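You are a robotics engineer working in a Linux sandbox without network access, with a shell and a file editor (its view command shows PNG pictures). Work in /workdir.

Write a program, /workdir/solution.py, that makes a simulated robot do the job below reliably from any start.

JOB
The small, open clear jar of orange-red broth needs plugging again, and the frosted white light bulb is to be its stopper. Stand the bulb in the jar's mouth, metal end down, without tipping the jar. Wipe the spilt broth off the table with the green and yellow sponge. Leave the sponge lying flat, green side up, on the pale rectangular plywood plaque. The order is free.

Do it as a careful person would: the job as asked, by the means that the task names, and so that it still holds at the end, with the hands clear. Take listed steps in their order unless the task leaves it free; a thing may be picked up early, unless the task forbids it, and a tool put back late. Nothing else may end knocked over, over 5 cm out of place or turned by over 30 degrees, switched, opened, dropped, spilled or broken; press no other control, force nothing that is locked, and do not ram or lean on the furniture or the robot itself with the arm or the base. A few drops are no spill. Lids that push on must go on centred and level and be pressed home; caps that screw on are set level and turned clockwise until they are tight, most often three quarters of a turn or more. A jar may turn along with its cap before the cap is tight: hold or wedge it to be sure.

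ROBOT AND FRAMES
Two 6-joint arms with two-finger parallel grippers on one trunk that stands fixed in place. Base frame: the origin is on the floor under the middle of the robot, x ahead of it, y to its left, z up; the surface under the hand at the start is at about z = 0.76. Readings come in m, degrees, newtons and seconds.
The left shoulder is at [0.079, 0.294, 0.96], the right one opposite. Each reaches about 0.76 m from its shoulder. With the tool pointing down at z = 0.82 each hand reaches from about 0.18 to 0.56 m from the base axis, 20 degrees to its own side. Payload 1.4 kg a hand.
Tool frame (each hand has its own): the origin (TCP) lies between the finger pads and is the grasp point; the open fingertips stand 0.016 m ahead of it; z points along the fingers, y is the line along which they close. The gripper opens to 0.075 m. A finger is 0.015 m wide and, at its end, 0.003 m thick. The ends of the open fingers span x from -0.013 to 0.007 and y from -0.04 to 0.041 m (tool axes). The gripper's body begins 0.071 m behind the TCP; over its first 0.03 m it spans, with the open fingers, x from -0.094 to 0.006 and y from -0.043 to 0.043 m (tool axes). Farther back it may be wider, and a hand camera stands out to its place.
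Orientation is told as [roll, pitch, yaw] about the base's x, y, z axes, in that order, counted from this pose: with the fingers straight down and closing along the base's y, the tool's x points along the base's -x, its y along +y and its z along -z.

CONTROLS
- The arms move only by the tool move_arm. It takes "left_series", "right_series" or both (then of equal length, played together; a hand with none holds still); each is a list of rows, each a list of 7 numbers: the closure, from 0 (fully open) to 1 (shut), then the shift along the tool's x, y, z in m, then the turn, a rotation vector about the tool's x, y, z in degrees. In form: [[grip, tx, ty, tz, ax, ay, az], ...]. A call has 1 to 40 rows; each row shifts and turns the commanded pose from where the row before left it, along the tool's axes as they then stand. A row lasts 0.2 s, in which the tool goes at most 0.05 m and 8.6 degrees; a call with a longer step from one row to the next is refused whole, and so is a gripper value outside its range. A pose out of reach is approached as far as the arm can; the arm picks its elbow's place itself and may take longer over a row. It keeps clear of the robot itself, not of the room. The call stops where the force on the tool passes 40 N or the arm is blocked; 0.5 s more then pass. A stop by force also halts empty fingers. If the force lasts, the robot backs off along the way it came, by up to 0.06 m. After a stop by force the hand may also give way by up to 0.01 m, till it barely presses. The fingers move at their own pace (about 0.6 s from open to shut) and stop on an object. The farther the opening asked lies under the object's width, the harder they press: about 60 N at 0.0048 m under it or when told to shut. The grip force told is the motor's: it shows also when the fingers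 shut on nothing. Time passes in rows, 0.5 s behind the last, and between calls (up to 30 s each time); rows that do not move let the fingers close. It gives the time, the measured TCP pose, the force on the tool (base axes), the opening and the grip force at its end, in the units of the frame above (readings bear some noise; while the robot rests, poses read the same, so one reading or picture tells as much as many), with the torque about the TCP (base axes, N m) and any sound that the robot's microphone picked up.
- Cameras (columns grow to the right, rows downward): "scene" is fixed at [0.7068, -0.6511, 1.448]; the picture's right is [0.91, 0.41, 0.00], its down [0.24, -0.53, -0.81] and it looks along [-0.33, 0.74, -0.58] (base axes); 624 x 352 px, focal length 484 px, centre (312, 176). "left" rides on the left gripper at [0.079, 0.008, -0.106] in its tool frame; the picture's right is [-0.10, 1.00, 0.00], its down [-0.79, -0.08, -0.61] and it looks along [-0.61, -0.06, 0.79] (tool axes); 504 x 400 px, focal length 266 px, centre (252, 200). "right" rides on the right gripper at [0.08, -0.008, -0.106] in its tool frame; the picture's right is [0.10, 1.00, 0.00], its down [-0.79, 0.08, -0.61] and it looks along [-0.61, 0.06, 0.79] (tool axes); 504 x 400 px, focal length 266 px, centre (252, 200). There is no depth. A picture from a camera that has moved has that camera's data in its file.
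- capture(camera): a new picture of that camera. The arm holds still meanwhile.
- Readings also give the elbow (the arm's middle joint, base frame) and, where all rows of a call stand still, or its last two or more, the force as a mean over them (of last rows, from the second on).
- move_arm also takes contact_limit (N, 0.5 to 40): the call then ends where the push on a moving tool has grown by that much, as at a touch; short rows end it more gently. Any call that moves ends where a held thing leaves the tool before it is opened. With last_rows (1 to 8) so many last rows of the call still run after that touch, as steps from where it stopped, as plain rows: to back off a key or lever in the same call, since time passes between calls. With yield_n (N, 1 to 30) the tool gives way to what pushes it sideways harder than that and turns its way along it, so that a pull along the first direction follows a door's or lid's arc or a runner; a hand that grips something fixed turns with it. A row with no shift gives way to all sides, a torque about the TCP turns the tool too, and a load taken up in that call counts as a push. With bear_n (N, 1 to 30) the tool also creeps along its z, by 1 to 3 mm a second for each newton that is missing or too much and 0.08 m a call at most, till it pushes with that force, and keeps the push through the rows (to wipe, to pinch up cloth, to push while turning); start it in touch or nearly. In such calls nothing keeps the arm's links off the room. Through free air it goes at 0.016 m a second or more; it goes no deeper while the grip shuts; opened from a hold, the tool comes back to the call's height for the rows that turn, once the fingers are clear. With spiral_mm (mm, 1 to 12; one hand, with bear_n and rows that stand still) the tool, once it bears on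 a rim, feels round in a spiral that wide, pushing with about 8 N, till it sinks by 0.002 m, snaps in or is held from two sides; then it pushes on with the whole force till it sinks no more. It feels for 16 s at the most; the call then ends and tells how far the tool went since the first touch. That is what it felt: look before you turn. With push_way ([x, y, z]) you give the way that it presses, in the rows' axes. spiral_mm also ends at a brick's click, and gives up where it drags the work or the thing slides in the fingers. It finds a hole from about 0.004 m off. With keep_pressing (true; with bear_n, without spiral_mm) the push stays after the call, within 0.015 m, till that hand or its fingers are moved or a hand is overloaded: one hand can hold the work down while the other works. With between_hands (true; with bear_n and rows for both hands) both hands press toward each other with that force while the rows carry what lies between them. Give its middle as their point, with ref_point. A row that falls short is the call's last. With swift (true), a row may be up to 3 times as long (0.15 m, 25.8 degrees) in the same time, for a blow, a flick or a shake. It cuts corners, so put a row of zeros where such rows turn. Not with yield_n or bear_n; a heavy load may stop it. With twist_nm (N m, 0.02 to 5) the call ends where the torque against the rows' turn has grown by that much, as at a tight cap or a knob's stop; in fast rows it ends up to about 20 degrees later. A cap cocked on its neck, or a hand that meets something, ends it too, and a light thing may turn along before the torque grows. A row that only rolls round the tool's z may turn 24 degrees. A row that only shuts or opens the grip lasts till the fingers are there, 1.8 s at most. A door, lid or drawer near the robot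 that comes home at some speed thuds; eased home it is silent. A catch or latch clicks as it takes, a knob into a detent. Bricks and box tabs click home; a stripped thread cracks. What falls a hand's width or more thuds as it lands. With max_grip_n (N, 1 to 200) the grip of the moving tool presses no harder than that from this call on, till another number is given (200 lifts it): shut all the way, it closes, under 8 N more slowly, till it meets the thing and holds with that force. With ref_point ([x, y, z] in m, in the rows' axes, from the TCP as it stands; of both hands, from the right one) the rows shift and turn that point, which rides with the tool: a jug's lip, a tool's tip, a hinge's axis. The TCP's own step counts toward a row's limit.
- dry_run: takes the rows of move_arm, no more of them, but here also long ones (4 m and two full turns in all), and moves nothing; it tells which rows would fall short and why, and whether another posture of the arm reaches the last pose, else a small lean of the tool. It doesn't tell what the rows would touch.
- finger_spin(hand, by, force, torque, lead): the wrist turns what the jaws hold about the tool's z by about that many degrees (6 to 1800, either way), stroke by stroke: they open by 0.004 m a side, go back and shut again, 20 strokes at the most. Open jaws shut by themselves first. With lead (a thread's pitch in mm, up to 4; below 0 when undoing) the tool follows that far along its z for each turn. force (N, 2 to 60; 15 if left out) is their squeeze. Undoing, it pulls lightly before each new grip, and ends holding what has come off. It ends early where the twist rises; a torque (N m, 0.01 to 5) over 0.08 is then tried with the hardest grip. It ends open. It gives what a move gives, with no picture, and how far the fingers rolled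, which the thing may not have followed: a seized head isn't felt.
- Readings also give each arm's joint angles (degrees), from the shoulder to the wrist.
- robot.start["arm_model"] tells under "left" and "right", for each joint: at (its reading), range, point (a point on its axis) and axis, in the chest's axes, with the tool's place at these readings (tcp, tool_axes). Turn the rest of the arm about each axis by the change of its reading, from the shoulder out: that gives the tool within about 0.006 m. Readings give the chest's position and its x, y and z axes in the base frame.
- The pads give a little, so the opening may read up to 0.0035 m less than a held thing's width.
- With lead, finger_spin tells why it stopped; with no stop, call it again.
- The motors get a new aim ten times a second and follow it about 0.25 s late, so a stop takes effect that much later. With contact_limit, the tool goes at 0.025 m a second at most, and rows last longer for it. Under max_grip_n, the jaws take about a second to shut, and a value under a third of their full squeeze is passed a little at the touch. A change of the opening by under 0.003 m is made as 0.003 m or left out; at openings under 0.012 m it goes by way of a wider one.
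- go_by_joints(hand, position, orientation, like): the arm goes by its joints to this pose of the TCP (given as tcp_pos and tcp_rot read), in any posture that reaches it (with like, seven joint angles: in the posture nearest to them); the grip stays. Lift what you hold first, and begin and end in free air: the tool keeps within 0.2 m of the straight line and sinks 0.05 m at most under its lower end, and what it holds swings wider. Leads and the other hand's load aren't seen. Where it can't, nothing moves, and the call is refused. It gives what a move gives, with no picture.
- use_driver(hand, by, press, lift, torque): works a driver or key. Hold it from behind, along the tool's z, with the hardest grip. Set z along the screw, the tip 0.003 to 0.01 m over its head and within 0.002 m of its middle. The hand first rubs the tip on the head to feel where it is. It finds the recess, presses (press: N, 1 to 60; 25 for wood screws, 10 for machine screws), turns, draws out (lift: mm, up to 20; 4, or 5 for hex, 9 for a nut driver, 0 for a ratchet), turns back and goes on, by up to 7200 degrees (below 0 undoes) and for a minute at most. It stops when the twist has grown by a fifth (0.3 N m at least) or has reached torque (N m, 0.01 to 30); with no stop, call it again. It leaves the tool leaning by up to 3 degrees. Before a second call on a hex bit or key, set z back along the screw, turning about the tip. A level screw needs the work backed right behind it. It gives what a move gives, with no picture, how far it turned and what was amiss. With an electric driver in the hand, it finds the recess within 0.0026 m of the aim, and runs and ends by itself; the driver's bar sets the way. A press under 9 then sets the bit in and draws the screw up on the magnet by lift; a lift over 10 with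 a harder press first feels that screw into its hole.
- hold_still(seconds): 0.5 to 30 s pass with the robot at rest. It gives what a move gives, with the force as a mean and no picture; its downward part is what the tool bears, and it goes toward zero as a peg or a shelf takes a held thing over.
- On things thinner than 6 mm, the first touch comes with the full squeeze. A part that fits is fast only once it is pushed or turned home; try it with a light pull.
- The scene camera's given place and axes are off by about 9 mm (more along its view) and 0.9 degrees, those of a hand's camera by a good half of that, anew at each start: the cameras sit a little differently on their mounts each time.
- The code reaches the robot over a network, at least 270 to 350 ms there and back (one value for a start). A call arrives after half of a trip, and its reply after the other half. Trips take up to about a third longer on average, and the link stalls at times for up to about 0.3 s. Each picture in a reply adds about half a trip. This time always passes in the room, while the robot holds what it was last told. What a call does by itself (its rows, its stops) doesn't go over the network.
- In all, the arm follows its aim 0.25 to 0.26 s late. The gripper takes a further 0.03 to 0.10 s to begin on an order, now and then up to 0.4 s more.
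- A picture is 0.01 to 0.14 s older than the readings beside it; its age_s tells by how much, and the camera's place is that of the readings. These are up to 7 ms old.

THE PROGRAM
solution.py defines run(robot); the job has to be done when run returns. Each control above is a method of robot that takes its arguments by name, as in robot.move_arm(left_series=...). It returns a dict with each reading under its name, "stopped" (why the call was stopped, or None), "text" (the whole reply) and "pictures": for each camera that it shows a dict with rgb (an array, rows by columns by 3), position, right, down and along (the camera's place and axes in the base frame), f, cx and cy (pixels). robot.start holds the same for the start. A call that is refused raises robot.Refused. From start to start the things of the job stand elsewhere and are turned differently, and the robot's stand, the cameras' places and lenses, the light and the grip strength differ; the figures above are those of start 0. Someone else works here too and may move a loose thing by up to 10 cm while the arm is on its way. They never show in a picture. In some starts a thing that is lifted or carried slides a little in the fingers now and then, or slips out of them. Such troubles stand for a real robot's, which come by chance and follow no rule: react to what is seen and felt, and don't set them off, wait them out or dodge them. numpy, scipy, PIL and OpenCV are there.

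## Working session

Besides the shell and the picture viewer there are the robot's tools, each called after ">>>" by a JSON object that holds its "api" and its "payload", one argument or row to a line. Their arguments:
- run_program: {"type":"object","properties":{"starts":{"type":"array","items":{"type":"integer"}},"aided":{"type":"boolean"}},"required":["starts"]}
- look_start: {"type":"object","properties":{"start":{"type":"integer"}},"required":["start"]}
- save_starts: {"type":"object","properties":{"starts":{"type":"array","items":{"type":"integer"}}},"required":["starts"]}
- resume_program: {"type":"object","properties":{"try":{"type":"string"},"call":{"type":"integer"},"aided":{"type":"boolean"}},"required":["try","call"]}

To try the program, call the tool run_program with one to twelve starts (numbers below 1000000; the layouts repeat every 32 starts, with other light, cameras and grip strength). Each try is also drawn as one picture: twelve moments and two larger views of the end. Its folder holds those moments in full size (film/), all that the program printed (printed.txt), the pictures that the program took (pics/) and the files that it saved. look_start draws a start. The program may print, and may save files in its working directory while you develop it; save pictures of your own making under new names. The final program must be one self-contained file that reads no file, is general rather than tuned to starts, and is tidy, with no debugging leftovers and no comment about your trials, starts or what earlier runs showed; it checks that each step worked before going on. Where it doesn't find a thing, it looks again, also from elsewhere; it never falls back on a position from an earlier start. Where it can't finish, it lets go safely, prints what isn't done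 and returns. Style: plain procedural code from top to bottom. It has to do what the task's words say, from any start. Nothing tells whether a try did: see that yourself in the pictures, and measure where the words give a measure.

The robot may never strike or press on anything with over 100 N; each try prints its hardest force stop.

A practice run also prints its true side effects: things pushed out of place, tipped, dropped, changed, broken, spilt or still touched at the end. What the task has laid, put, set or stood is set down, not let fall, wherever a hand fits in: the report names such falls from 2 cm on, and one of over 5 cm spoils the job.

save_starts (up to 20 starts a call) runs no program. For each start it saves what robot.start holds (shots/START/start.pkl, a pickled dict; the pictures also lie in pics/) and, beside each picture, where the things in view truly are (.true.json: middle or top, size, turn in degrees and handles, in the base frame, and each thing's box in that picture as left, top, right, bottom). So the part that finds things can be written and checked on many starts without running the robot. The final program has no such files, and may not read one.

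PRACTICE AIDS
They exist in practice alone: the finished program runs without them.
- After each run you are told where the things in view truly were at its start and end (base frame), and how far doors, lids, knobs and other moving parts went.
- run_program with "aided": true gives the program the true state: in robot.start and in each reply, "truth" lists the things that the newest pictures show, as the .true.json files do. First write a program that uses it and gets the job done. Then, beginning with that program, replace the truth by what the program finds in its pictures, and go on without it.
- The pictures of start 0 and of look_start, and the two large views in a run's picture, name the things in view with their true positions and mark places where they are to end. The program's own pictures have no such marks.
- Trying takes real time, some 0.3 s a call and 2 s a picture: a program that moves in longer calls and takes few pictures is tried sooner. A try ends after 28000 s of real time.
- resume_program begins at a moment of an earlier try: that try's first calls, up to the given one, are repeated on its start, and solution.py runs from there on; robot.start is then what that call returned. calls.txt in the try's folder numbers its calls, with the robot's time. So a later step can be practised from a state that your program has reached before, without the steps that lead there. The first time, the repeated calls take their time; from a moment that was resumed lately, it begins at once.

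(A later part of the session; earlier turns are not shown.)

```bash
cd /workdir && cat dev/parts/1_head.py dev/parts/3_move.py
```

```text
"""Stand the bulb in the jar, wipe up the spilt broth, lay the sponge on the plaque.

The things are found by fitting their outlines to the pictures.  As their sizes
are known, the same fits tell how far the cameras and the joints are from their
readings, so the hands are steered by where they truly are.

A pose is [x, y, z, yaw, tilt, roll] in metres and degrees.  A tool with no
angles points straight down; tilt swings its fingers out toward its yaw.
"""

from contextlib import suppress
from functools import partial

import cv2
import numpy as np
from scipy.linalg import block_diag
from scipy.spatial.transform import Rotation

HANDS = ("left", "right")
OTHER = {"left": "right", "right": "left"}
TABLE = 0.76
WORK_AREA = ((0.19, 0.84), (-0.42, 0.50))
UP = np.array([0.0, 0.0, 1.0])
POINTING_DOWN = np.diag([-1.0, 1.0, -1.0, 1.0])

# Sizes of the things.  The origin of a flat thing is the middle of its top, the
# jar's the middle of the white ring round its neck, the bulb's that of its globe.
SPONGE_SIZE = (0.092, 0.062, 0.032)
SPONGE_GREEN = 0.005
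PLAQUE_SIZE = (0.110, 0.075, 0.012)
STICK_SIZE = (0.150, 0.018, 0.002)
RING_RADIUS, RING_HEIGHT = 0.0258, 0.0827
JAR_RADIUS, JAR_HEIGHT, BROTH_HEIGHT = 0.033, 0.098, 0.028
CUP_RADIUS, CUP_HEIGHT = 0.034, 0.060
GLOBE_RADIUS = 0.030
GLOBE_ON_TABLE, GLOBE_IN_CUP, GLOBE_IN_JAR = 0.076, 0.080, 0.119  # its heights as the bulb stands
LYING = -77.0  # the tilt of a bulb that lies on the table
METAL_BEGINS = -0.050  # on the bulb's axis, along which NECK gives its radius
NECK = np.array([[-0.047, 0.0135], [-0.044, 0.0140], [-0.040, 0.0148], [-0.036, 0.0158],
                 [-0.032, 0.0172], [-0.028, 0.0188], [-0.024, 0.0210], [-0.020, 0.0233]])

# The outline of an open finger's end as its hand's camera sees it (tool frame).
FINGER_OUTLINE = np.array([
    [0.007, 0.0526, -0.0315], [0.007, 0.0448, -0.0131], [0.007, 0.0401, 0.0137],
    [0.007, 0.0375, 0.0133], [-0.0046, 0.0375, 0.0141], [-0.0259, 0.0375, -0.0129]])

# The open gripper and its camera as balls: x outward, y, z toward the wrist, radius.
FINGER_BALLS = np.array([
    [0.003, 0.038, -0.009, 0.007], [0.008, 0.040, 0.008, 0.012], [0.010, 0.043, 0.030, 0.015],
    [0.040, 0.042, 0.038, 0.015], [0.012, 0.048, 0.060, 0.018], [0.072, 0.048, 0.062, 0.018],
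    [0.018, 0.022, 0.095, 0.028], [0.070, 0.022, 0.095, 0.028]])
CAMERA_BALLS = np.array([[-0.082, 0, 0.108, 0.023], [-0.045, 0, 0.115, 0.012],
                         [-0.010, 0, 0.125, 0.012]])
GRIPPER = np.vstack([CAMERA_BALLS, FINGER_BALLS, FINGER_BALLS * [1, -1, 1, 1],
                     [0.044, 0, 0.150, 0.050]])
CROSSBAR_FRONT, CROSSBAR_TOP, COLUMN_RADIUS = 0.163, 0.850, 0.08  # of the robot's body
DRAG = np.radians([0.13, 0.68, 0.4, 0.3, 0.27, 0.2])  # how far friction holds each joint back
AMPLE = 0.025  # room (m) beyond which more is of no use
OVER_ALL = TABLE + 0.135  # a height that clears whatever may be put in the way

# For each hand: poses from which it looks over the table, and one out of the way.
VIEWS = {"left": np.array([[0.33, 0.18, 0.98, -25, 20, 0], [0.40, 0.12, 0.96, -40, 30, 0],
                           [0.34, 0.26, 0.93, -10, 20, 0], [0.30, 0.05, 0.99, -45, 15, 0],
                           [0.24, 0.30, 0.99, 0, 5, 0], [0.46, 0.22, 0.97, -60, 35, 0]]),
         "right": np.array([[0.30, -0.22, 0.98, 30, 25, 0], [0.42, -0.24, 0.95, 50, 40, 0],
                            [0.32, -0.10, 0.97, 10, 30, 0], [0.26, -0.28, 0.99, 10, 5, 0],
                            [0.48, -0.28, 0.98, 75, 35, 0], [0.36, -0.05, 0.99, 35, 25, 0]])}
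PARKED = {"left": np.array([0.26, 0.42, 0.99, 10, 10, 0]),
          "right": np.array([0.25, -0.45, 0.99, -25, 10, 0])}

SPONGE_GRIP_DEPTH = 0.008  # of the tool's origin under the sponge's top
SPONGE_CLOSURE = 0.5
SPONGE_BULGE = 0.007  # how much lower than its size tells a squeezed sponge hangs
WIPING_FORCE = 2.5
WIPING_STRETCH = 0.008  # how far the soft arm gives outward as it presses on the table
GLOBE_IN_HAND = np.array([0.0005, 0.0, -0.005])  # far enough ahead for the fingers to clear the cup
BULB_GRIP_FORCE = 20.0

SHOWS_WHOLLY, SHOWS_WELL, SHOWS_PARTLY = 0.85, 0.72, 0.4  # shares of an outline

# Where each error lies in the vector of calibration errors.
ERRORS = {"scene": slice(0, 6),
          ("left", "joints"): slice(6, 12), ("left", "mount"): slice(12, 18),
          ("left", "play"): slice(18, 24),
          ("right", "joints"): slice(24, 30), ("right", "mount"): slice(30, 36),
          ("right", "play"): slice(36, 42)}
PLAY = np.array([0.0015] * 3 + [0.005] * 3)


class Unfinished(Exception):
    """A step of the job could not be done."""


class Setback(Exception):
    """A step went wrong and is to be begun again."""


# ---------------------------------------------------------------- geometry

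def wrap(angle, period=360.0):
    return (angle + period / 2) % period - period / 2


def heading(yaw):
    yaw = np.radians(yaw)
    return np.stack([np.cos(yaw), np.sin(yaw), np.zeros_like(yaw)], -1)


def unit(vectors):
    return vectors / np.maximum(np.linalg.norm(vectors, axis=-1, keepdims=True), 1e-9)


def assemble(rotation, position):
    """4x4 frames from rotation matrices and positions."""
    frames = np.zeros(np.shape(position)[:-1] + (4, 4))
    frames[..., :3, :3], frames[..., :3, 3], frames[..., 3, 3] = rotation, position, 1
    return frames


def euler(order, angles):
    """Rotation matrices for angles in radians, of any leading shape."""
    flat = Rotation.from_euler(order, np.reshape(angles, (-1, len(order))))
    return flat.as_matrix().reshape(np.shape(angles)[:-1] + (3, 3))


def frame_of(pose):
    pose = np.asarray(pose, float)
    return assemble(euler("ZYX", np.radians(pose[..., 3:] * [1, -1, 1])), pose[..., :3])


def pose_of(frame):
    rotation = Rotation.from_matrix(frame[..., :3, :3].reshape(-1, 3, 3))
    angles = rotation.as_euler("ZYX", degrees=True).reshape(frame.shape[:-2] + (3,))
    return np.concatenate([frame[..., :3, 3], angles * [1, -1, 1]], -1)


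def nudge(error):
    """The frame for a small shift (m) and rotation vector (radians)."""
    return assemble(cv2.Rodrigues(np.array(error[3:], float))[0], error[:3])


def carry(frames, points):
    """Points (n, 3) of a body, for each of its frames (..., 4, 4)."""
    return points @ np.swapaxes(frames[..., :3, :3], -1, -2) + frames[..., None, :3, 3]


def near(poses, pose, distance=0.02):
    """Whether poses lie within a distance of this one, seen from above."""
    return np.linalg.norm(poses[..., :2] - pose[:2], axis=-1) < distance


def lies(poses):
    """Whether a thing in these poses lies on its side."""
    return poses[..., 4] < LYING / 2


def turned(poses, yaws):
    """Each of these poses, turned by each of these yaws."""
    return (np.reshape(poses, (-1, 1, 6)) + np.outer(yaws, np.eye(6)[3])).reshape(-1, 6)


def grid(*axes):
    return np.stack(np.meshgrid(*axes, indexing="ij"), -1).reshape(-1, len(axes))


# ---------------------------------------------------------------- the arms

def read_arm(start, hand):
    """Link lengths and joint ranges, from the robot's model of the arm."""
    model = start["arm_model"][hand]
    points = np.array(model["point"]) + start["chest position"]
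    tool = assemble(np.transpose(model["tool_axes"]),
                    np.add(model["tcp"], start["chest position"]))
    axes = np.array(model["axis"])
    along = np.linalg.lstsq(np.stack([axes[5], -axes[6]], 1), points[6] - points[5], rcond=None)
    wrist = points[5] + along[0][0] * axes[5]
    arm = {"base": np.append(points[0, :2], points[1, 2]),
           "shoulder": np.linalg.norm((points[1] - points[0])[:2]),
           "links": np.linalg.norm(np.diff([*points[[1, 3, 4]], wrist], axis=0), axis=1),
           "wrist": tool[:3, :3].T @ (wrist - tool[:3, 3])}
    used = [0, 1, 3, 4, 5, 6]
    ranges = np.radians(np.array(model["range"])[used])
    limits = ranges + (joints_for(arm, tool)[0] - np.radians(model["at"])[used])[:, None]
    for joint in (0, 4, 5):
        limits[joint] = np.array([-0.5, 0.5]) * np.ptp(ranges[joint])
    arm["limits"] = limits
    return arm


def tool_at(arm, joints):
    """The tool's frame for joints: swivel, three bends, wrist swing, wrist roll."""
    leans = np.cumsum(joints[..., 1:4], -1)
    out, height = arm["shoulder"] + np.sin(leans) @ arm["links"], np.cos(leans) @ arm["links"]
    swivel = joints[..., 0]
    wrist = arm["base"] + np.stack([out * np.cos(swivel), out * np.sin(swivel), height], -1)
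    rotation = euler("Z", joints[..., :1]) @ euler(
        "YXZ", np.concatenate([leans[..., 2:], joints[..., 4:]], -1))
    return assemble(rotation, wrist - rotation @ arm["wrist"])


def joints_for(arm, tool):
    """The joints for tool frames, and the reach (m) that is left to spare."""
    wrist = tool[..., :3, 3] + tool[..., :3, :3] @ arm["wrist"] - arm["base"]
    swivel = np.arctan2(wrist[..., 1], wrist[..., 0])
    m = euler("Z", -swivel[..., None]) @ tool[..., :3, :3]
    lean = np.arctan2(m[..., 0, 2], m[..., 2, 2]) % (2 * np.pi)
    swing = -np.arcsin(np.clip(m[..., 1, 2], -1, 1))
    roll = np.arctan2(m[..., 1, 0], m[..., 1, 1])
    upper, fore, last = arm["links"]
    out = np.hypot(wrist[..., 0], wrist[..., 1]) - arm["shoulder"] - last * np.sin(lean)
    height = wrist[..., 2] - last * np.cos(lean)
    span = np.hypot(out, height)
    elbow = np.arccos(np.clip((span**2 - upper**2 - fore**2) / (2 * upper * fore), -1, 1))
    shoulder = np.arctan2(out, height) - np.arctan2(fore * np.sin(elbow),
                                                    upper + fore * np.cos(elbow))
    joints = np.stack([swivel, shoulder, elbow, lean - shoulder - elbow, swing, roll], -1)
    return joints, upper + fore - span


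def read_tool(reply, hand):
    rotation = euler("xyz", np.radians(reply[hand + "_tcp_rot"]))
    return assemble(rotation, reply[hand + "_tcp_pos"]) @ POINTING_DOWN


def true_tool(arm, joints, errors, hand):
    return tool_at(arm, joints + errors[ERRORS[hand, "joints"]]) @ nudge(
        errors[ERRORS[hand, "play"]])


def joint_error_spread(arm, joints):
    """The joints' errors turn the tool by degrees but shift it by millimetres only."""
    tool = tool_at(arm, joints)
    steps = np.linalg.inv(tool) @ tool_at(arm, joints + 1e-4 * np.eye(6))
    effect = np.hstack([steps[:, :3, 3], Rotation.from_matrix(steps[:, :3, :3]).as_rotvec()])
    cause = np.linalg.inv(effect.T / 1e-4) * ([0.006] * 3 + [0.05] * 3)
    return cause @ cause.T + 0.008**2 * np.eye(6)


def new_world(robot):
    """All that the program knows: the robot, its errors and the things."""
    world = {"robot": robot, "reply": robot.start, "arms": {}, "mounts": {}, "things": {},
             "errors": np.zeros(42), "mounted": set(), "aligned": set(), "busy": "right",
             "grip": dict.fromkeys(HANDS, 0.0), "held": dict.fromkeys(HANDS),
             "lead": dict.fromkeys(HANDS, np.zeros(6)), "barred": {hand: [] for hand in HANDS},
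             "spill": None, "wet area": None, "bulb lifted": False, "set down": set()}
    spreads = [np.diag(np.square([0.005, 0.005, 0.009] + [0.01] * 3))]
    for hand in HANDS:
        arm = world["arms"][hand] = read_arm(robot.start, hand)
        tool = read_tool(robot.start, hand)
        world["mounts"][hand] = np.linalg.inv(tool) @ given_camera(robot.start["pictures"][hand])
        spreads += [joint_error_spread(arm, joints_for(arm, tool)[0]),
                    np.diag(np.square([0.004, 0.004, 0.006] + [0.006] * 3)), np.diag(PLAY**2)]
    world["spread"] = block_diag(*spreads)
    return world




# ---------------------------------------------------------------- moving

def hand_frame(world, hand):
    """Where the hand truly is, as a frame whose angles are those of a pose."""
    arm = world["arms"][hand]
    joints = joints_for(arm, read_tool(world["reply"], hand))[0]
    return true_tool(arm, joints, world["errors"], hand) @ POINTING_DOWN


def hand_pose(world, hand):
    return pose_of(hand_frame(world, hand))


def joints_to_read(world, hand, frames):
    """What the joints read when the hand truly is at these frames, and the spare reach."""
    errors = world["errors"]
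    tools = frames @ POINTING_DOWN @ np.linalg.inv(nudge(errors[ERRORS[hand, "play"]]))
    joints, spare = joints_for(world["arms"][hand], tools)
    return joints - errors[ERRORS[hand, "joints"]], spare


def reach_left(world, hand, poses):
    """How far (m) the arm is from its full stretch and from the ends of its joints."""
    joints, spare = joints_to_read(world, hand, frame_of(poses))
    limits = world["arms"][hand]["limits"]
    leeway = np.minimum(joints - limits[:, 0], limits[:, 1] - joints).min(-1)
    return np.minimum(spare, 0.12 * leeway)


def between(poses, stride):
    """Poses on straight lines through these, at most a stride (m) or 5 degrees apart."""
    path = [np.array(poses[0], float)]
    for pose in poses[1:]:
        change = pose - path[-1]
        count = max(np.linalg.norm(change[:3]) / stride, np.abs(change[3:]).sum() / 5, 1)
        path += list(path[-1] + np.linspace(0, 1, int(np.ceil(count)) + 1)[1:, None] * change)


def apart(poses, pose):
    """How far poses lie from a pose, with 5 degrees counted as a centimetre."""
    return np.linalg.norm((poses - pose) * [1, 1, 1, 0.002, 0.002, 0.002], axis=-1)


def feels_held(world, hand):
    """Whether the fingers' width and force fit the thing that the hand should hold."""
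    width, force = (world["reply"][hand + key] for key in ("_gripper_width", "_finger_force"))
    if world["held"][hand]["name"] == "bulb":
        return width > 0.02 and force > 4
    return force > 1.5


def send(world, hand, rows, **options):
    """Play rows of shifts and turns at the hand's present closure; says if all were played."""
    rows = [[world["grip"][hand], *map(float, row)] for row in rows]
    for first in range(0, len(rows), 40):
        try:
            world["reply"] = world["robot"].move_arm(
                **{hand + "_series": rows[first:first + 40]}, **options)
        except world["robot"].Refused as refusal:
            raise Setback(str(refusal)) from refusal
        stopped = world["reply"]["stopped"]
        if stopped and "left the tool" not in stopped:
            raise Setback(stopped)
        if world["held"][hand] and not feels_held(world, hand):
            raise Setback(f"the {world['held'][hand]['name']} slipped out of the hand")
        if "out of reach" in world["reply"]["text"]:
            world["barred"][hand].append(hand_pose(world, hand))
            raise Setback("the arm cannot go there")
        if stopped:
            return False
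    return True


def lead_against_friction(world, hand, joints):
    """Joints along a path, each ahead of itself by as much as friction holds it back."""
    leads = [world["lead"][hand]]
    for step in np.diff(joints, axis=0):
        leads.append(np.clip(leads[-1] + 10 * step, -DRAG, DRAG))
    world["lead"][hand] = leads[-1]
    return joints + leads


def glide(world, hand, poses, stride=0.03, **options):
    """Move the hand through poses.  A soft thing that eases in the grip only delays it."""
    path = between([hand_pose(world, hand), *poses], stride)
    reach = reach_left(world, hand, path)
    if reach.min() < min(reach[0], 0) - 0.002:
        raise Setback("the way is out of the arm's reach")
    for _ in range(4):
        joints = joints_to_read(world, hand, frame_of(path))[0]
        if "bear_n" not in options:
            joints = lead_against_friction(world, hand, joints)
        tools = tool_at(world["arms"][hand], joints)
        steps = np.linalg.inv(tools[:-1]) @ tools[1:]
        turns = Rotation.from_matrix(steps[:, :3, :3]).as_rotvec(degrees=True)
        if send(world, hand, [*np.hstack([steps[:, :3, 3], turns]), np.zeros(6)], **options):
            return
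        pose = hand_pose(world, hand)
        reached = apart(path, pose).argmin()
        path = between([pose, *path[min(reached + 1, len(path) - 1):]], stride)
    raise Setback("the hand keeps being stopped")


def settle(world, hand, pose, tolerance=0.003):
    """Make up for the sag and friction of the soft joints."""
    for _ in range(4):
        miss = pose - hand_pose(world, hand)
        if np.linalg.norm(miss[:3]) < tolerance and np.abs(miss[3:]).max() < 2:
            return
        glide(world, hand, [pose], 0.01)


def creep(world, hand, pose, tolerance=0.003):
    """Go straight to a pose in short stretches, each of which corrects the one before."""
    for stop in between([hand_pose(world, hand), pose], 0.022)[1:]:
        glide(world, hand, [stop], 0.008)
    settle(world, hand, pose, tolerance)
    if np.linalg.norm((pose - hand_pose(world, hand))[:3]) > 0.012:
        raise Setback("something is in the hand's way")


def set_down(world, hand, pose):
    """Lower the hand to a pose, without insisting on the last of the way."""
    creep(world, hand, shifted(pose, 0.02))
    for height in (0.008, 0):
        glide(world, hand, [shifted(pose, height)], 0.006)


def set_grip(world, hand, closure, **options):
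    world["grip"][hand] = closure
    send(world, hand, np.zeros((3, 6)), **options)
    return world["reply"][hand + "_gripper_width"]


# ---------------------------------------------------------------- planning

def shifted(poses, up=0.0, back=0.0, aside=0.0):
    """Poses moved up, back against their yaw, and to their left."""
    poses = np.array(poses, float)
    yaw = poses[..., 3]
    poses[..., :3] += up * UP - back * heading(yaw) + aside * heading(yaw + 90)
    return poses


def bearing(world, hand, place):
    """The yaw of a place as seen from an arm's base."""
    x, y = place[:2] - world["arms"][hand]["base"][:2]
    return np.degrees(np.arctan2(y, x))


def posts_of(name, pose):
    """A thing as upright cylinders: x, y, radius, top."""
    x, y, z = pose[:3]
    if name == "jar":
        return [[x, y, JAR_RADIUS, TABLE + JAR_HEIGHT]]
    if name == "cup":
        return [[x, y, CUP_RADIUS, TABLE + CUP_HEIGHT]]
    if name == "bulb":
        return [[x, y, GLOBE_RADIUS, z + GLOBE_RADIUS]]
    half, count, radius = {"sponge": (0.022, 3, 0.035), "plaque": (0.026, 3, 0.043),
                           "stick": (0.068, 15, -0.005)}[name]
    return [[*(pose[:3] + along * heading(pose[3]))[:2], radius, z]
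            for along in np.linspace(-half, half, count)]


def balls_of(held):
    """The gripper and what it holds as balls, in the hand's frame."""
    if not held:
        return GRIPPER
    if held["name"] == "sponge":
        sole = np.pad(SHAPES["sponge"][:, 0] - UP * SPONGE_SIZE[2], ((0, 0), (0, 1)))
        balls = np.vstack([sole, grid([-0.03, 0, 0.03], [-0.016, 0, 0.016], [-0.014], [0.017])])
    else:
        balls = np.array([[0, 0, 0, GLOBE_RADIUS], [0, 0, -0.035, 0.017], [0, 0, -0.064, 0.014]])
    return np.vstack([GRIPPER, np.hstack([carry(held["offset"], balls[:, :3]), balls[:, 3:]])])


def room(world, hand, poses, held=None, ignore=()):
    """How much room (m) is left at poses: to the things, and to the arm's own limits."""
    frames, balls = frame_of(poses), balls_of(held)
    least = reach_left(world, hand, poses)
    for pose in world["barred"][hand]:
        least = np.minimum(least, apart(poses, pose) - 0.03)
    as_read = tool_at(world["arms"][hand], joints_to_read(world, hand, frames)[0]) @ POINTING_DOWN
    x, y, z = np.moveaxis(carry(as_read, balls[:, :3]), -1, 0)
    column = world["arms"][OTHER[hand]]["base"]
    gaps = np.min([x, np.maximum(x - CROSSBAR_FRONT, z - CROSSBAR_TOP),
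                   np.hypot(x - column[0], y - column[1]) - COLUMN_RADIUS], 0)
    least = np.minimum(least, (gaps - balls[:, 3]).min(-1))
    centres = carry(frames, balls[:, :3])[..., None, :]
    for name, pose in world["things"].items():
        if name not in ignore and not (held and name == held["name"]):
            posts = np.array(posts_of(name, pose))
            aside = np.linalg.norm(centres[..., :2] - posts[:, :2], axis=-1) - posts[:, 2]
            above = centres[..., 2] - posts[:, 3]
            gaps = np.hypot(aside.clip(0), above.clip(0)) + np.maximum(aside, above).clip(None, 0)
            least = np.minimum(least, (gaps - balls[:, 3:]).min((-2, -1)))
    return least


def worth_of(least):
    """What so much room is worth: little counts against a plan, and none rules it out."""
    return least.clip(None, AMPLE) - 0.1 * (least < 0.004) - 1.0 * (least < -0.003)


def choose(world, hand, poses, stations, costs, held=None, ignore=()):
    """The best of these poses and its merit: the room round it less its cost (m).

    stations lists shifts (up, back) from the pose at which the hand has to fit too.
    """
    least = np.min([room(world, hand, shifted(poses, *station), held, ignore)
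                    for station in [(0, 0), *stations]], 0)
    merits = worth_of(least) - costs
    return poses[merits.argmax()], merits.max()


def workable(plan, purpose):
    """The poses of a plan, unless the hand has no room for them."""
    if plan[1] < -0.5:
        raise Unfinished(f"there is no way to {purpose}")
    return plan[0]


def share_in_view(world, hand, poses, points):
    """For each pose, the share of these points that the hand's camera sees past the hand."""
    camera = POINTING_DOWN @ true_mount(world, hand, world["errors"])
    balls = balls_of(world["held"][hand])[len(CAMERA_BALLS):]
    centres = carry(np.linalg.inv(camera), balls[:, :3])
    widths = np.arcsin(balls[:, 3].clip(0.012) / np.linalg.norm(centres, axis=1))
    rays = unit(carry(np.linalg.inv(frame_of(poses) @ camera), points))
    in_picture = np.all(np.abs(rays[..., :2]) < rays[..., 2:] * [0.88, 0.69], -1)
    return np.mean(in_picture & np.all(rays @ unit(centres).T < np.cos(widths), -1), -1)


def choose_view(world, hand, pose, points):
    """A pose near this one, with room round it, from which the hand's camera sees the points."""
    options = grid([0.07, 0.1, 0.13, 0.16], np.arange(-0.03, 0.16, 0.03),
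                   np.arange(-0.12, 0.13, 0.03), [-25, 0, 25])
    poses = shifted(np.tile(pose, (len(options), 1)), *options.T[:3, :, None])
    poses[:, 3] += options[:, 3]
    costs = (0.05 * (1 - share_in_view(world, hand, poses, points))
             + 0.05 * np.linalg.norm(options[:, :3], axis=1) + 0.00005 * np.abs(options[:, 3]))
    return choose(world, hand, poses, [(-0.01, 0)], costs, world["held"][hand])[0]


def travel(world, hand, goal):
    """Go to a pose by the best way up, across and down, once the other hand is out of it."""
    if world["busy"] != hand:
        travel(world, world["busy"], PARKED[world["busy"]])
        world["busy"] = hand
    start, held = hand_pose(world, hand), world["held"][hand]
    balls, base = balls_of(held), world["arms"][hand]["base"]

    def over(pose, height, drawn_in):
        inward = unit((base - pose[:3]) * [1, 1, 0])
        return pose + np.append(drawn_in * inward + UP * max(0, height - pose[2]), np.zeros(3))

    def cost(route):
        path = between([start, *route], 0.015)
        steps = np.diff(path[:, :3], axis=0)
        lowest = (carry(frame_of(path), balls[:, :3])[..., 2] - balls[:, 3]).min(1)
        low_way = np.linalg.norm(steps[:, :2], axis=1) @ ramp(lowest[1:], OVER_ALL, OVER_ALL - 0.05)
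        tight = (1 - room(world, hand, path, held) / AMPLE).clip(0)
        return np.sum(tight**2) + np.linalg.norm(steps, axis=1).sum() + 2.5 * low_way

    routes = [[goal]] + [[over(start, height, first), over(goal, height, last), goal]
                         for height, first, last in grid(np.arange(0.85, 1.02, 0.03), *[[0, 0.06]] * 2)]
    glide(world, hand, min(routes, key=cost), 0.02 if held else 0.03)
```

```bash
cd /workdir && cat dev/parts/4_job.py
```

```text
# ---------------------------------------------------------------- looking

def holds(world, hand, name):
    return world["held"][hand] is not None and world["held"][hand]["name"] == name


def check_grip(world, shot):
    """Make sure that the hand which took this picture holds the bulb, and see how."""
    offset, share = fit_held_bulb(world, shot)
    if share < 0.45:
        raise Setback("the bulb does not show in the hand")
    world["held"][shot["camera"]]["offset"] = offset


def look(world, hand):
    """Look with the scene camera and a hand's; returns the shots that were of use."""
    shots = [take_shot(world, "scene"), take_shot(world, hand)]
    if hand not in world["mounted"]:
        calibrate_mount(world, shots[1])
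    if hand not in world["mounted"]:
        shots.pop()
    read_shots(world, shots)
    if holds(world, hand, "bulb"):
        check_grip(world, shots[1])
    return shots


def seen_in(shots):
    return set().union(*[shot["shows"] for shot in shots])


def look_around(world, hand, names):
    """Look from place to place till the hand is calibrated and these things have been seen."""
    missing, least = set(names), 1 if hand in world["aligned"] else 2
    lookers = [hand] if world["held"][hand] else [hand, OTHER[hand]]
    stops = [(looker, view) for looker in lookers for view in VIEWS[looker]]
    for count, (looker, view) in enumerate(stops, 1):
        travel(world, looker, view)
        missing -= seen_in(look(world, looker))
        if count >= least and hand in world["aligned"] and not missing:
            return
    raise Unfinished(f"could not find the {' or '.join(missing) or 'way of the camera'}")


def find(world, hand, names):
    """Look around unless the hand is calibrated and knows where these things are."""
    missing = sorted(set(names) - set(world["things"]))
    if missing or hand not in world["aligned"]:
        look_around(world, hand, missing)


def look_again(world, names):
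    """Have these things seen as they are now."""
    if not set(names) <= seen_in(look(world, world["busy"])):
        look_around(world, world["busy"], names)


def close_in(world, hand, name, plan, views):
    """Near a thing by way of ever closer views; returns the pose at which to work on it.

    plan() gives that pose and its merit, and each of views(pose) the pose for a look.
    """
    work, stage = workable(plan(), f"get at the {name}"), 0
    for _ in range(12):
        view = views[stage](work)
        travel(world, hand, view)
        settle(world, hand, view, 0.008)
        seen = name in seen_in(look(world, hand))
        if not seen:
            look_around(world, hand, [name])
        before, work = work, workable(plan(), f"get at the {name}")
        change = np.abs(work - before)
        if not seen or change[:3].max() > 0.04:
            stage = 0
        elif change[:3].max() < 0.012 and change[3:].max() < 11:
            stage += 1
        if stage == len(views):
            return work
    raise Unfinished(f"could not get at the {name}")


# ---------------------------------------------------------------- taking and leaving

def take_up(world, hand, name, offset):
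    """Note that the hand now holds a thing, which has this frame in it."""
    origin = frame_of(world["things"].pop(name))
    world["held"][hand] = {"name": name, "offset": offset, "origin": origin}
    world["set down"].discard(name)


def let_go(world, hand, place):
    """Open the hand, whose load now rests in this pose."""
    name, world["held"][hand] = world["held"][hand]["name"], None
    world["things"][name] = place
    world["set down"].add(name)
    set_grip(world, hand, 0.0)


def withdraw(world, hand):
    """Draw the open fingers straight back off what lies between them, and lift the hand."""
    pose = hand_pose(world, hand)
    back = np.pad(frame_of(pose)[:3, 2], (0, 3))
    for distance in (0.015, 0.035):
        glide(world, hand, [pose + distance * back], 0.007)
    glide(world, hand, [pose + 0.06 * back, shifted(pose + 0.08 * back, 0.08 * (1 - back[2]))], 0.012)


def put_down(world, hand, pose):
    """Set the hand's load down with the hand at this pose, and leave it there."""
    place = pose_of(frame_of(pose) @ world["held"][hand]["offset"])
    travel(world, hand, shifted(pose, 0.075))
    set_down(world, hand, pose)
    let_go(world, hand, place)
    withdraw(world, hand)


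# ---------------------------------------------------------------- the sponge

def sponge_in_hand(tilt):
    hand = frame_of([0, 0, -SPONGE_GRIP_DEPTH, 0, tilt, 0])
    return {"name": "sponge", "offset": np.linalg.inv(hand)}


def tilt_for(held):
    """The tilt of the hand at which the sponge in it is level."""
    return pose_of(np.linalg.inv(held["offset"]))[4]


def plan_strokes(world, held):
    """A sideways stroke from beside the spill across most of it: its ends and its merit."""
    spill, z = world["spill"], TABLE + SPONGE_SIZE[2] - SPONGE_GRIP_DEPTH
    middle = spill.mean(0)
    options = grid(np.arange(-60, 61, 10), np.arange(-0.03, 0.031, 0.005), [-1, 1],
                   [0.02, 0.03, 0.04])
    yaws = bearing(world, "left", middle) + options[:, 0]
    _, back, side, beyond = options.T[..., None]
    along = np.abs(heading(yaws) @ (spill - middle).T + back)
    across = side * (heading(yaws + 90) @ (spill - middle).T)
    before = across.max(1, keepdims=True) + SPONGE_SIZE[1] / 2
    inside = np.minimum(SPONGE_SIZE[0] / 2 - along, 0.02 + beyond + across)
    poses = turned([*middle[:2], z, 0, tilt_for(held), 0], yaws)
    stops = np.stack([shifted(poses, 0, back, side * aside)
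                      for aside in (before, -beyond, before + 0.015, 0)], 1)
    merits = (worth_of(room(world, "left", stops, held).min(1))
              - 0.1 * (1 - ramp(inside, 0, 0.014).mean(1))
              - 0.00015 * np.abs(options[:, 0]) + 0.1 * options[:, 3] + 0.25 * options[:, 1])
    return stops[merits.argmax(), :2], merits.max()


def plan_laying(world, held):
    """The hand's pose that lays the sponge on the plaque, lengthwise if it can, and its merit."""
    plaque = world["things"]["plaque"]
    z = plaque[2] + SPONGE_SIZE[2] - SPONGE_GRIP_DEPTH + SPONGE_BULGE
    yaws = wrap(plaque[3] + np.arange(0, 360, 10))
    poses = turned([*plaque[:2], z, 0, tilt_for(held), 0], yaws)
    costs = (0.00015 * np.abs(wrap(yaws - plaque[3], 180))
             + 0.00001 * np.abs(yaws - bearing(world, "left", plaque)))
    return choose(world, "left", poses, [(0.03, 0), (0.07, 0.02)], costs, held, ["plaque"])


def plan_sponge_grip(world):
    """A grip across the sponge, at a tilt that also suits the spill and the plaque."""
    sponge = world["things"]["sponge"]
    poses = np.array([[*(sponge[:3] - UP * SPONGE_GRIP_DEPTH), wrap(sponge[3] + turn), tilt, 0]
                      for turn, tilt in grid([0, 180], [0, 10, 20, 30, 40])])
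    costs = 0.00002 * np.abs(poses[:, 3] - bearing(world, "left", sponge))
    for tilt in np.unique(poses[:, 4]):
        held = sponge_in_hand(tilt)
        merit = plan_laying(world, held)[1] - 0.0001 * abs(tilt - 20)
        if world["spill"] is not None:
            merit += plan_strokes(world, held)[1]
        costs[poses[:, 4] == tilt] -= merit
    return choose(world, "left", poses, [(0.05, 0), (0.1, 0.02)], costs, None,
                  ["sponge", "plaque"])


def pick_sponge(world):
    """Take the sponge in the left hand, unless it is there already."""
    if holds(world, "left", "sponge"):
        return
    find(world, "left", ["sponge", "plaque"])
    grip = close_in(world, "left", "sponge", lambda: plan_sponge_grip(world),
                    [lambda pose: shifted(pose, 0.11, 0.03), lambda pose: shifted(pose, 0.05)])
    creep(world, "left", grip)
    set_grip(world, "left", SPONGE_CLOSURE)
    world["things"]["sponge"][3] = grip[3]
    take_up(world, "left", "sponge", sponge_in_hand(grip[4])["offset"])
    creep(world, "left", shifted(grip, 0.04))


def over_spill(world, points):
    """A pose with the left hand on these points of the table."""
    middle, held = points.mean(0), world["held"]["left"]
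    return np.array([*middle[:2], TABLE + SPONGE_SIZE[2], bearing(world, "left", middle),
                     tilt_for(held) if held else 20, 0])


def locate_spill(world):
    """Find the puddle from afar, then take a near look at it and at what lies round it."""
    for view in VIEWS["left"][[2, 1, 0, 5, 4]]:
        travel(world, "left", view)
        shots = look(world, "left")
        spill = find_spill(world, shots) if "jar" in seen_in(shots) else None
        if spill is None:
            continue
        pose = over_spill(world, spill)
        around = grid(*[[-0.04, 0, 0.04]] * 2, [0]) + [*pose[:2], TABLE]
        beyond = around + 0.1 * heading(pose[3])
        travel(world, "left", choose_view(world, "left", pose, np.vstack([around, beyond])))
        world["spill"] = find_spill(world, look(world, "left"))
        if world["spill"] is not None:
            area = world["spill"][:, None] + grid(*[[-0.012, 0, 0.012]] * 2, [0])
            world["wet area"] = np.unique(area.reshape(-1, 3).round(4), axis=0)
            return
    raise Unfinished("could not find the spill")


def spill_left(world):
    """The points of the puddle that a near look still shows wet, or None."""
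    area = world["wet area"]
    redness = np.full(len(area), np.nan)
    for _ in range(3):
        unseen = area[np.isnan(redness)]
        unseen = unseen[::1 + len(unseen) // 40]
        travel(world, "left", choose_view(world, "left", over_spill(world, area), unseen))
        for shot in look(world, "left"):
            redness = np.fmax(redness, redness_of_table(world, shot, area))
        if np.isfinite(redness).mean() > 0.97:
            break
    wet = np.nan_to_num(redness) > 1.5
    return area[wet] if wet.sum() >= 5 else None


def rub(world, start, turn):
    """Press the sponge on the table at one pose and rub it to another and back, twice."""
    outward = heading(bearing(world, "left", start))
    start, turn = (pose - np.pad(WIPING_STRETCH * outward, (0, 3)) for pose in (start, turn))
    travel(world, "left", shifted(start, 0.03))
    creep(world, "left", start)
    push = -unit(UP + 0.4 * outward)
    tool = hand_frame(world, "left") @ POINTING_DOWN
    press = {"bear_n": WIPING_FORCE, "push_way": (push @ tool[:3, :3]).tolist()}
    send(world, "left", np.zeros((5, 6)), **press)
    for end in (turn, start, turn, start):
        shift = (end - hand_pose(world, "left")) * [1, 1, 0, 0, 0, 0]
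        way = unit(shift)
        for _ in range(4):
            glide(world, "left", [hand_pose(world, "left") + shift], 0.012, **press)
            short = way @ (end - hand_pose(world, "left"))
            if short < 0.005:
                break
            shift = short * way
    creep(world, "left", shifted(start, 0.045))


def wipe_table(world):
    """Rub the sponge to and fro over the spill till the pictures show none of it."""
    if world["wet area"] is None:
        find(world, "left", ["sponge", "plaque", "jar", "bulb"])
        locate_spill(world)
    pick_sponge(world)
    spill = spill_left(world)
    if spill is not None:
        world["spill"] = spill
    for _ in range(5):
        rub(world, *workable(plan_strokes(world, world["held"]["left"]), "get at the spill"))
        world["spill"] = spill_left(world)
        if world["spill"] is None:
            return
    raise Unfinished("some of the spill is left")


def table_is_dry(world):
    return world["wet area"] is not None and world["spill"] is None


def lay_sponge(world):
    """Lay the sponge flat on the plaque."""
    def beside(pose):
        plaque = carry(frame_of(world["things"]["plaque"]), SHAPES["plaque"][:, 0])
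        return choose_view(world, "left", pose, plaque)

    pick_sponge(world)
    pose = close_in(world, "left", "plaque",
                    lambda: plan_laying(world, world["held"]["left"]), [beside])
    travel(world, "left", shifted(pose, 0.05))
    look(world, "left")
    if not near(world["things"]["plaque"], pose, 0.01):
        raise Setback("the plaque has been moved")
    set_down(world, "left", pose)
    let_go(world, "left", shifted(pose, SPONGE_GRIP_DEPTH - SPONGE_BULGE) * [1, 1, 1, 1, 0, 0])
    withdraw(world, "left")
    for _ in range(2):
        if "sponge" in seen_in(look(world, "left")):
            return
        set_down(world, "left", pose)  # strips the sponge off a finger that it clings to
        withdraw(world, "left")


def sponge_is_on_plaque(world):
    if "sponge" not in world["set down"]:
        return False
    look_again(world, ["sponge"])
    return near(world["things"]["sponge"], world["things"]["plaque"], 0.018)


# ---------------------------------------------------------------- the bulb

def can_be_seated(offset):
    """Whether a hand with the bulb at this frame in it holds it upright at a good tilt."""
    outward, sideways, along = offset[:3, 2]
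    return outward > 0.3 and along > 0.1 and abs(sideways) < 0.35


def plan_seating(world, hand, held):
    """The hand's pose that seats the bulb in the jar's mouth, and its merit."""
    jar = world["things"]["jar"]
    yaws, leans = grid(np.arange(-180, 180, 5), [0, -4, 4, -8, 8]).T
    mouths = frame_of([[*jar[:2], TABLE + JAR_HEIGHT, yaw, lean, 0] for yaw, lean in zip(yaws, leans)])
    globes = mouths @ assemble(np.eye(3), UP * (GLOBE_IN_JAR - JAR_HEIGHT))
    poses = pose_of(globes @ np.linalg.inv(held["offset"]))
    costs = 0.0001 * np.abs(poses[:, 3] - bearing(world, hand, jar)) + 0.002 * np.abs(leans)
    return choose(world, hand, poses, [(0.04, 0), (0.075, 0), (0.04, 0.06)], costs, held, ["jar"])


def plan_bulb_grip(world, hand):
    """A grip round the globe from which the hand can seat the bulb, and its merit."""
    bulb = world["things"]["bulb"]
    ahead = bearing(world, hand, bulb)
    if lies(bulb):
        turns = grid([0, 180], np.arange(-30, 31, 15)).sum(1)
        yaws, tilts = grid(wrap(bulb[3] + turns), [-35, -25, -15, -5, 15, 25, 35, 45]).T
        costs = 0.0003 * np.abs(wrap(yaws - bulb[3], 180)) + 0.0001 * np.abs(tilts)
    else:
        yaws, tilts = grid(ahead + np.arange(-50, 51, 10), np.arange(30, 76, 5)).T
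        costs = 0.0001 * np.abs(yaws - ahead) + 0.0002 * np.abs(tilts - 45)
    frames = frame_of([[*bulb[:3], yaw, tilt, 0] for yaw, tilt in zip(yaws, tilts)])
    frames = frames @ assemble(np.eye(3), -GLOBE_IN_HAND)
    poses, merits = pose_of(frames), {}
    for index, pose in enumerate(poses):
        offset = np.linalg.inv(frames[index]) @ frame_of(bulb_facing(bulb, pose))
        kind = tuple(offset[:3, 2].round(3))
        if kind not in merits:
            held = {"name": "bulb", "offset": offset}
            merits[kind] = plan_seating(world, hand, held)[1] if can_be_seated(offset) else -0.05
        costs[index] -= merits[kind]
    holders = [name for name in ("cup", "jar") if near(world["things"][name], bulb)]
    return choose(world, hand, poses, [*approach_to(bulb), (0.09, 0)], costs, None,
                  ["bulb", *holders])


def approach_to(bulb):
    """The shifts (up, back) from the grip at which the hand looks on its way there."""
    return [(0.07, 0.045), (0.03, 0.03)] if lies(bulb) else [(0.12, 0.09), (0.07, 0.045), (0.03, 0.03)]


def bulb_facing(bulb, pose):
    """The bulb's pose; if it stands, with the yaw of this one."""
    return bulb if lies(bulb) else np.array([*bulb[:3], pose[3], 0, 0])


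def pick_bulb(world, hand):
    views = [partial(shifted, up=up, back=back) for up, back in approach_to(world["things"]["bulb"])]
    grip = close_in(world, hand, "bulb", lambda: plan_bulb_grip(world, hand), views)
    creep(world, hand, grip, tolerance=0.002)
    width = set_grip(world, hand, 1.0, max_grip_n=BULB_GRIP_FORCE)
    if not -0.005 < width - 2 * GLOBE_RADIUS < 0.002:
        raise Setback("the bulb is not in the hand")
    bulb = world["things"]["bulb"] = bulb_facing(world["things"]["bulb"], grip)
    offset = np.linalg.inv(hand_frame(world, hand)) @ frame_of(bulb)
    offset[1, 3] = 0
    take_up(world, hand, "bulb", offset)
    world["bulb lifted"] = True
    creep(world, hand, shifted(grip, 0.045))
    glide(world, hand, [shifted(grip, 0.09)], 0.012)


def turn_bulb(world, hand):
    """Lay the bulb on a free spot, turned so that the hand can take it the right way round."""
    held = world["held"][hand]
    places = grid(np.arange(0.3, 0.56, 0.02), np.arange(-0.3, 0.31, 0.02), [TABLE + GLOBE_RADIUS],
                  np.arange(-180, 180, 20), [LYING], [0])
    poses = pose_of(frame_of(places) @ np.linalg.inv(held["offset"]))
    next_grips = places * [1, 1, 1, 1, 0, 0] + [0, 0, 0, 0, -25, 0]
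    costs = (0.02 * np.linalg.norm((poses - hand_pose(world, hand))[:, :2], axis=1)
             - room(world, hand, next_grips).clip(None, AMPLE))
    plan = choose(world, hand, poses, [(0.075, 0)], costs, held)
    put_down(world, hand, workable(plan, "turn the bulb"))


def seat_bulb(world, hand):
    def plan():
        return plan_seating(world, hand, world["held"][hand])

    def beside(pose):
        ring = carry(frame_of(world["things"]["jar"]), SHAPES["jar"][:, 0])
        return choose_view(world, hand, pose, ring)

    check_grip(world, take_shot(world, hand))
    pose = close_in(world, hand, "jar", plan, [beside])
    travel(world, hand, shifted(pose, 0.07))
    for height in (0.07, 0.04):
        creep(world, hand, shifted(pose, height))
        look(world, hand)
        before, pose = pose, plan()[0]
        if np.abs(pose - before)[:3].max() > 0.008 or np.abs(pose - before)[3:].max() > 6:
            raise Setback("the bulb is out of line with the jar")
        settle(world, hand, shifted(pose, height), 0.002)
    jar = world["things"]["jar"].copy()
    set_down(world, hand, pose)
    read_shots(world, [take_shot(world, "scene")])
    if not near(world["things"]["jar"], jar, 0.01):
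        raise Setback("the jar has been moved")
    let_go(world, hand, np.array([*jar[:2], TABLE + GLOBE_IN_JAR, 0, 0, 0]))
    withdraw(world, hand)


def plug_jar(world):
    """Stand the bulb in the jar's mouth."""
    hand = world["busy"]
    if not holds(world, hand, "bulb"):
        look_around(world, "right", ["jar", "bulb"])
        hand = max(HANDS, key=lambda each: plan_bulb_grip(world, each)[1] + 0.01 * (each == "right"))
        find(world, hand, [])
        pick_bulb(world, hand)
    if can_be_seated(world["held"][hand]["offset"]):
        seat_bulb(world, hand)
    else:
        turn_bulb(world, hand)


def bulb_is_in_jar(world):
    if "bulb" not in world["set down"]:
        return False
    look_again(world, ["bulb", "jar"])
    return near(world["things"]["bulb"], world["things"]["jar"], 0.008)


# ---------------------------------------------------------------- the job

def clear_hand(world):
    """Put back what the busy hand still holds, and take it out of the way."""
    hand = world["busy"]
    held = world["held"][hand]
    if held:
        put_down(world, hand, pose_of(held["origin"] @ np.linalg.inv(held["offset"])))
    travel(world, hand, PARKED[hand])


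def hand_is_clear(world):
    hand = world["busy"]
    return not world["held"][hand] and apart(hand_pose(world, hand), PARKED[hand]) < 0.05


def recover(world):
    """Open the busy hand if it holds nothing, and lift it clear of the things."""
    hand = world["busy"]
    if world["held"][hand] and not feels_held(world, hand):
        world["held"][hand] = None
    if not world["held"][hand] and world["grip"][hand]:
        set_grip(world, hand, 0.0)
    pose = hand_pose(world, hand)
    if pose[2] < 0.95:
        glide(world, hand, [shifted(pose, min(0.08, 0.96 - pose[2]))], 0.01)


def achieve(world, step, is_done):
    """Do a step till its result is seen to hold; says whether it does."""
    for tries_left in range(6, -1, -1):
        try:
            if is_done(world):
                return True
            if tries_left:
                step(world)
        except Setback as trouble:
            print(f"Trying again: {trouble}.")
            with suppress(Setback):
                recover(world)
        except Unfinished as trouble:
            print(f"Giving up: {trouble}.")
            break
    return False


def run(robot):
    world = new_world(robot)
    for hand in HANDS:
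        calibrate_mount(world, make_shot(world, hand, robot.start["pictures"][hand]))
    read_shots(world, [make_shot(world, "scene", robot.start["pictures"]["scene"])])

    # The second round checks that all still holds, and makes up for what does not.
    for _ in range(2):
        wiped = achieve(world, wipe_table, table_is_dry)
        laid = achieve(world, lay_sponge, sponge_is_on_plaque)
        achieve(world, clear_hand, hand_is_clear)
        plugged = achieve(world, plug_jar, bulb_is_in_jar)
        clear = achieve(world, clear_hand, hand_is_clear)

    for done, task in ((wiped, "the spill is not wiped up"),
                       (laid, "the sponge is not on the plaque"),
                       (plugged, "the bulb is not in the jar"),
                       (clear, "the hands are not clear")):
        if not done:
            print(f"Not done: {task}.")
```

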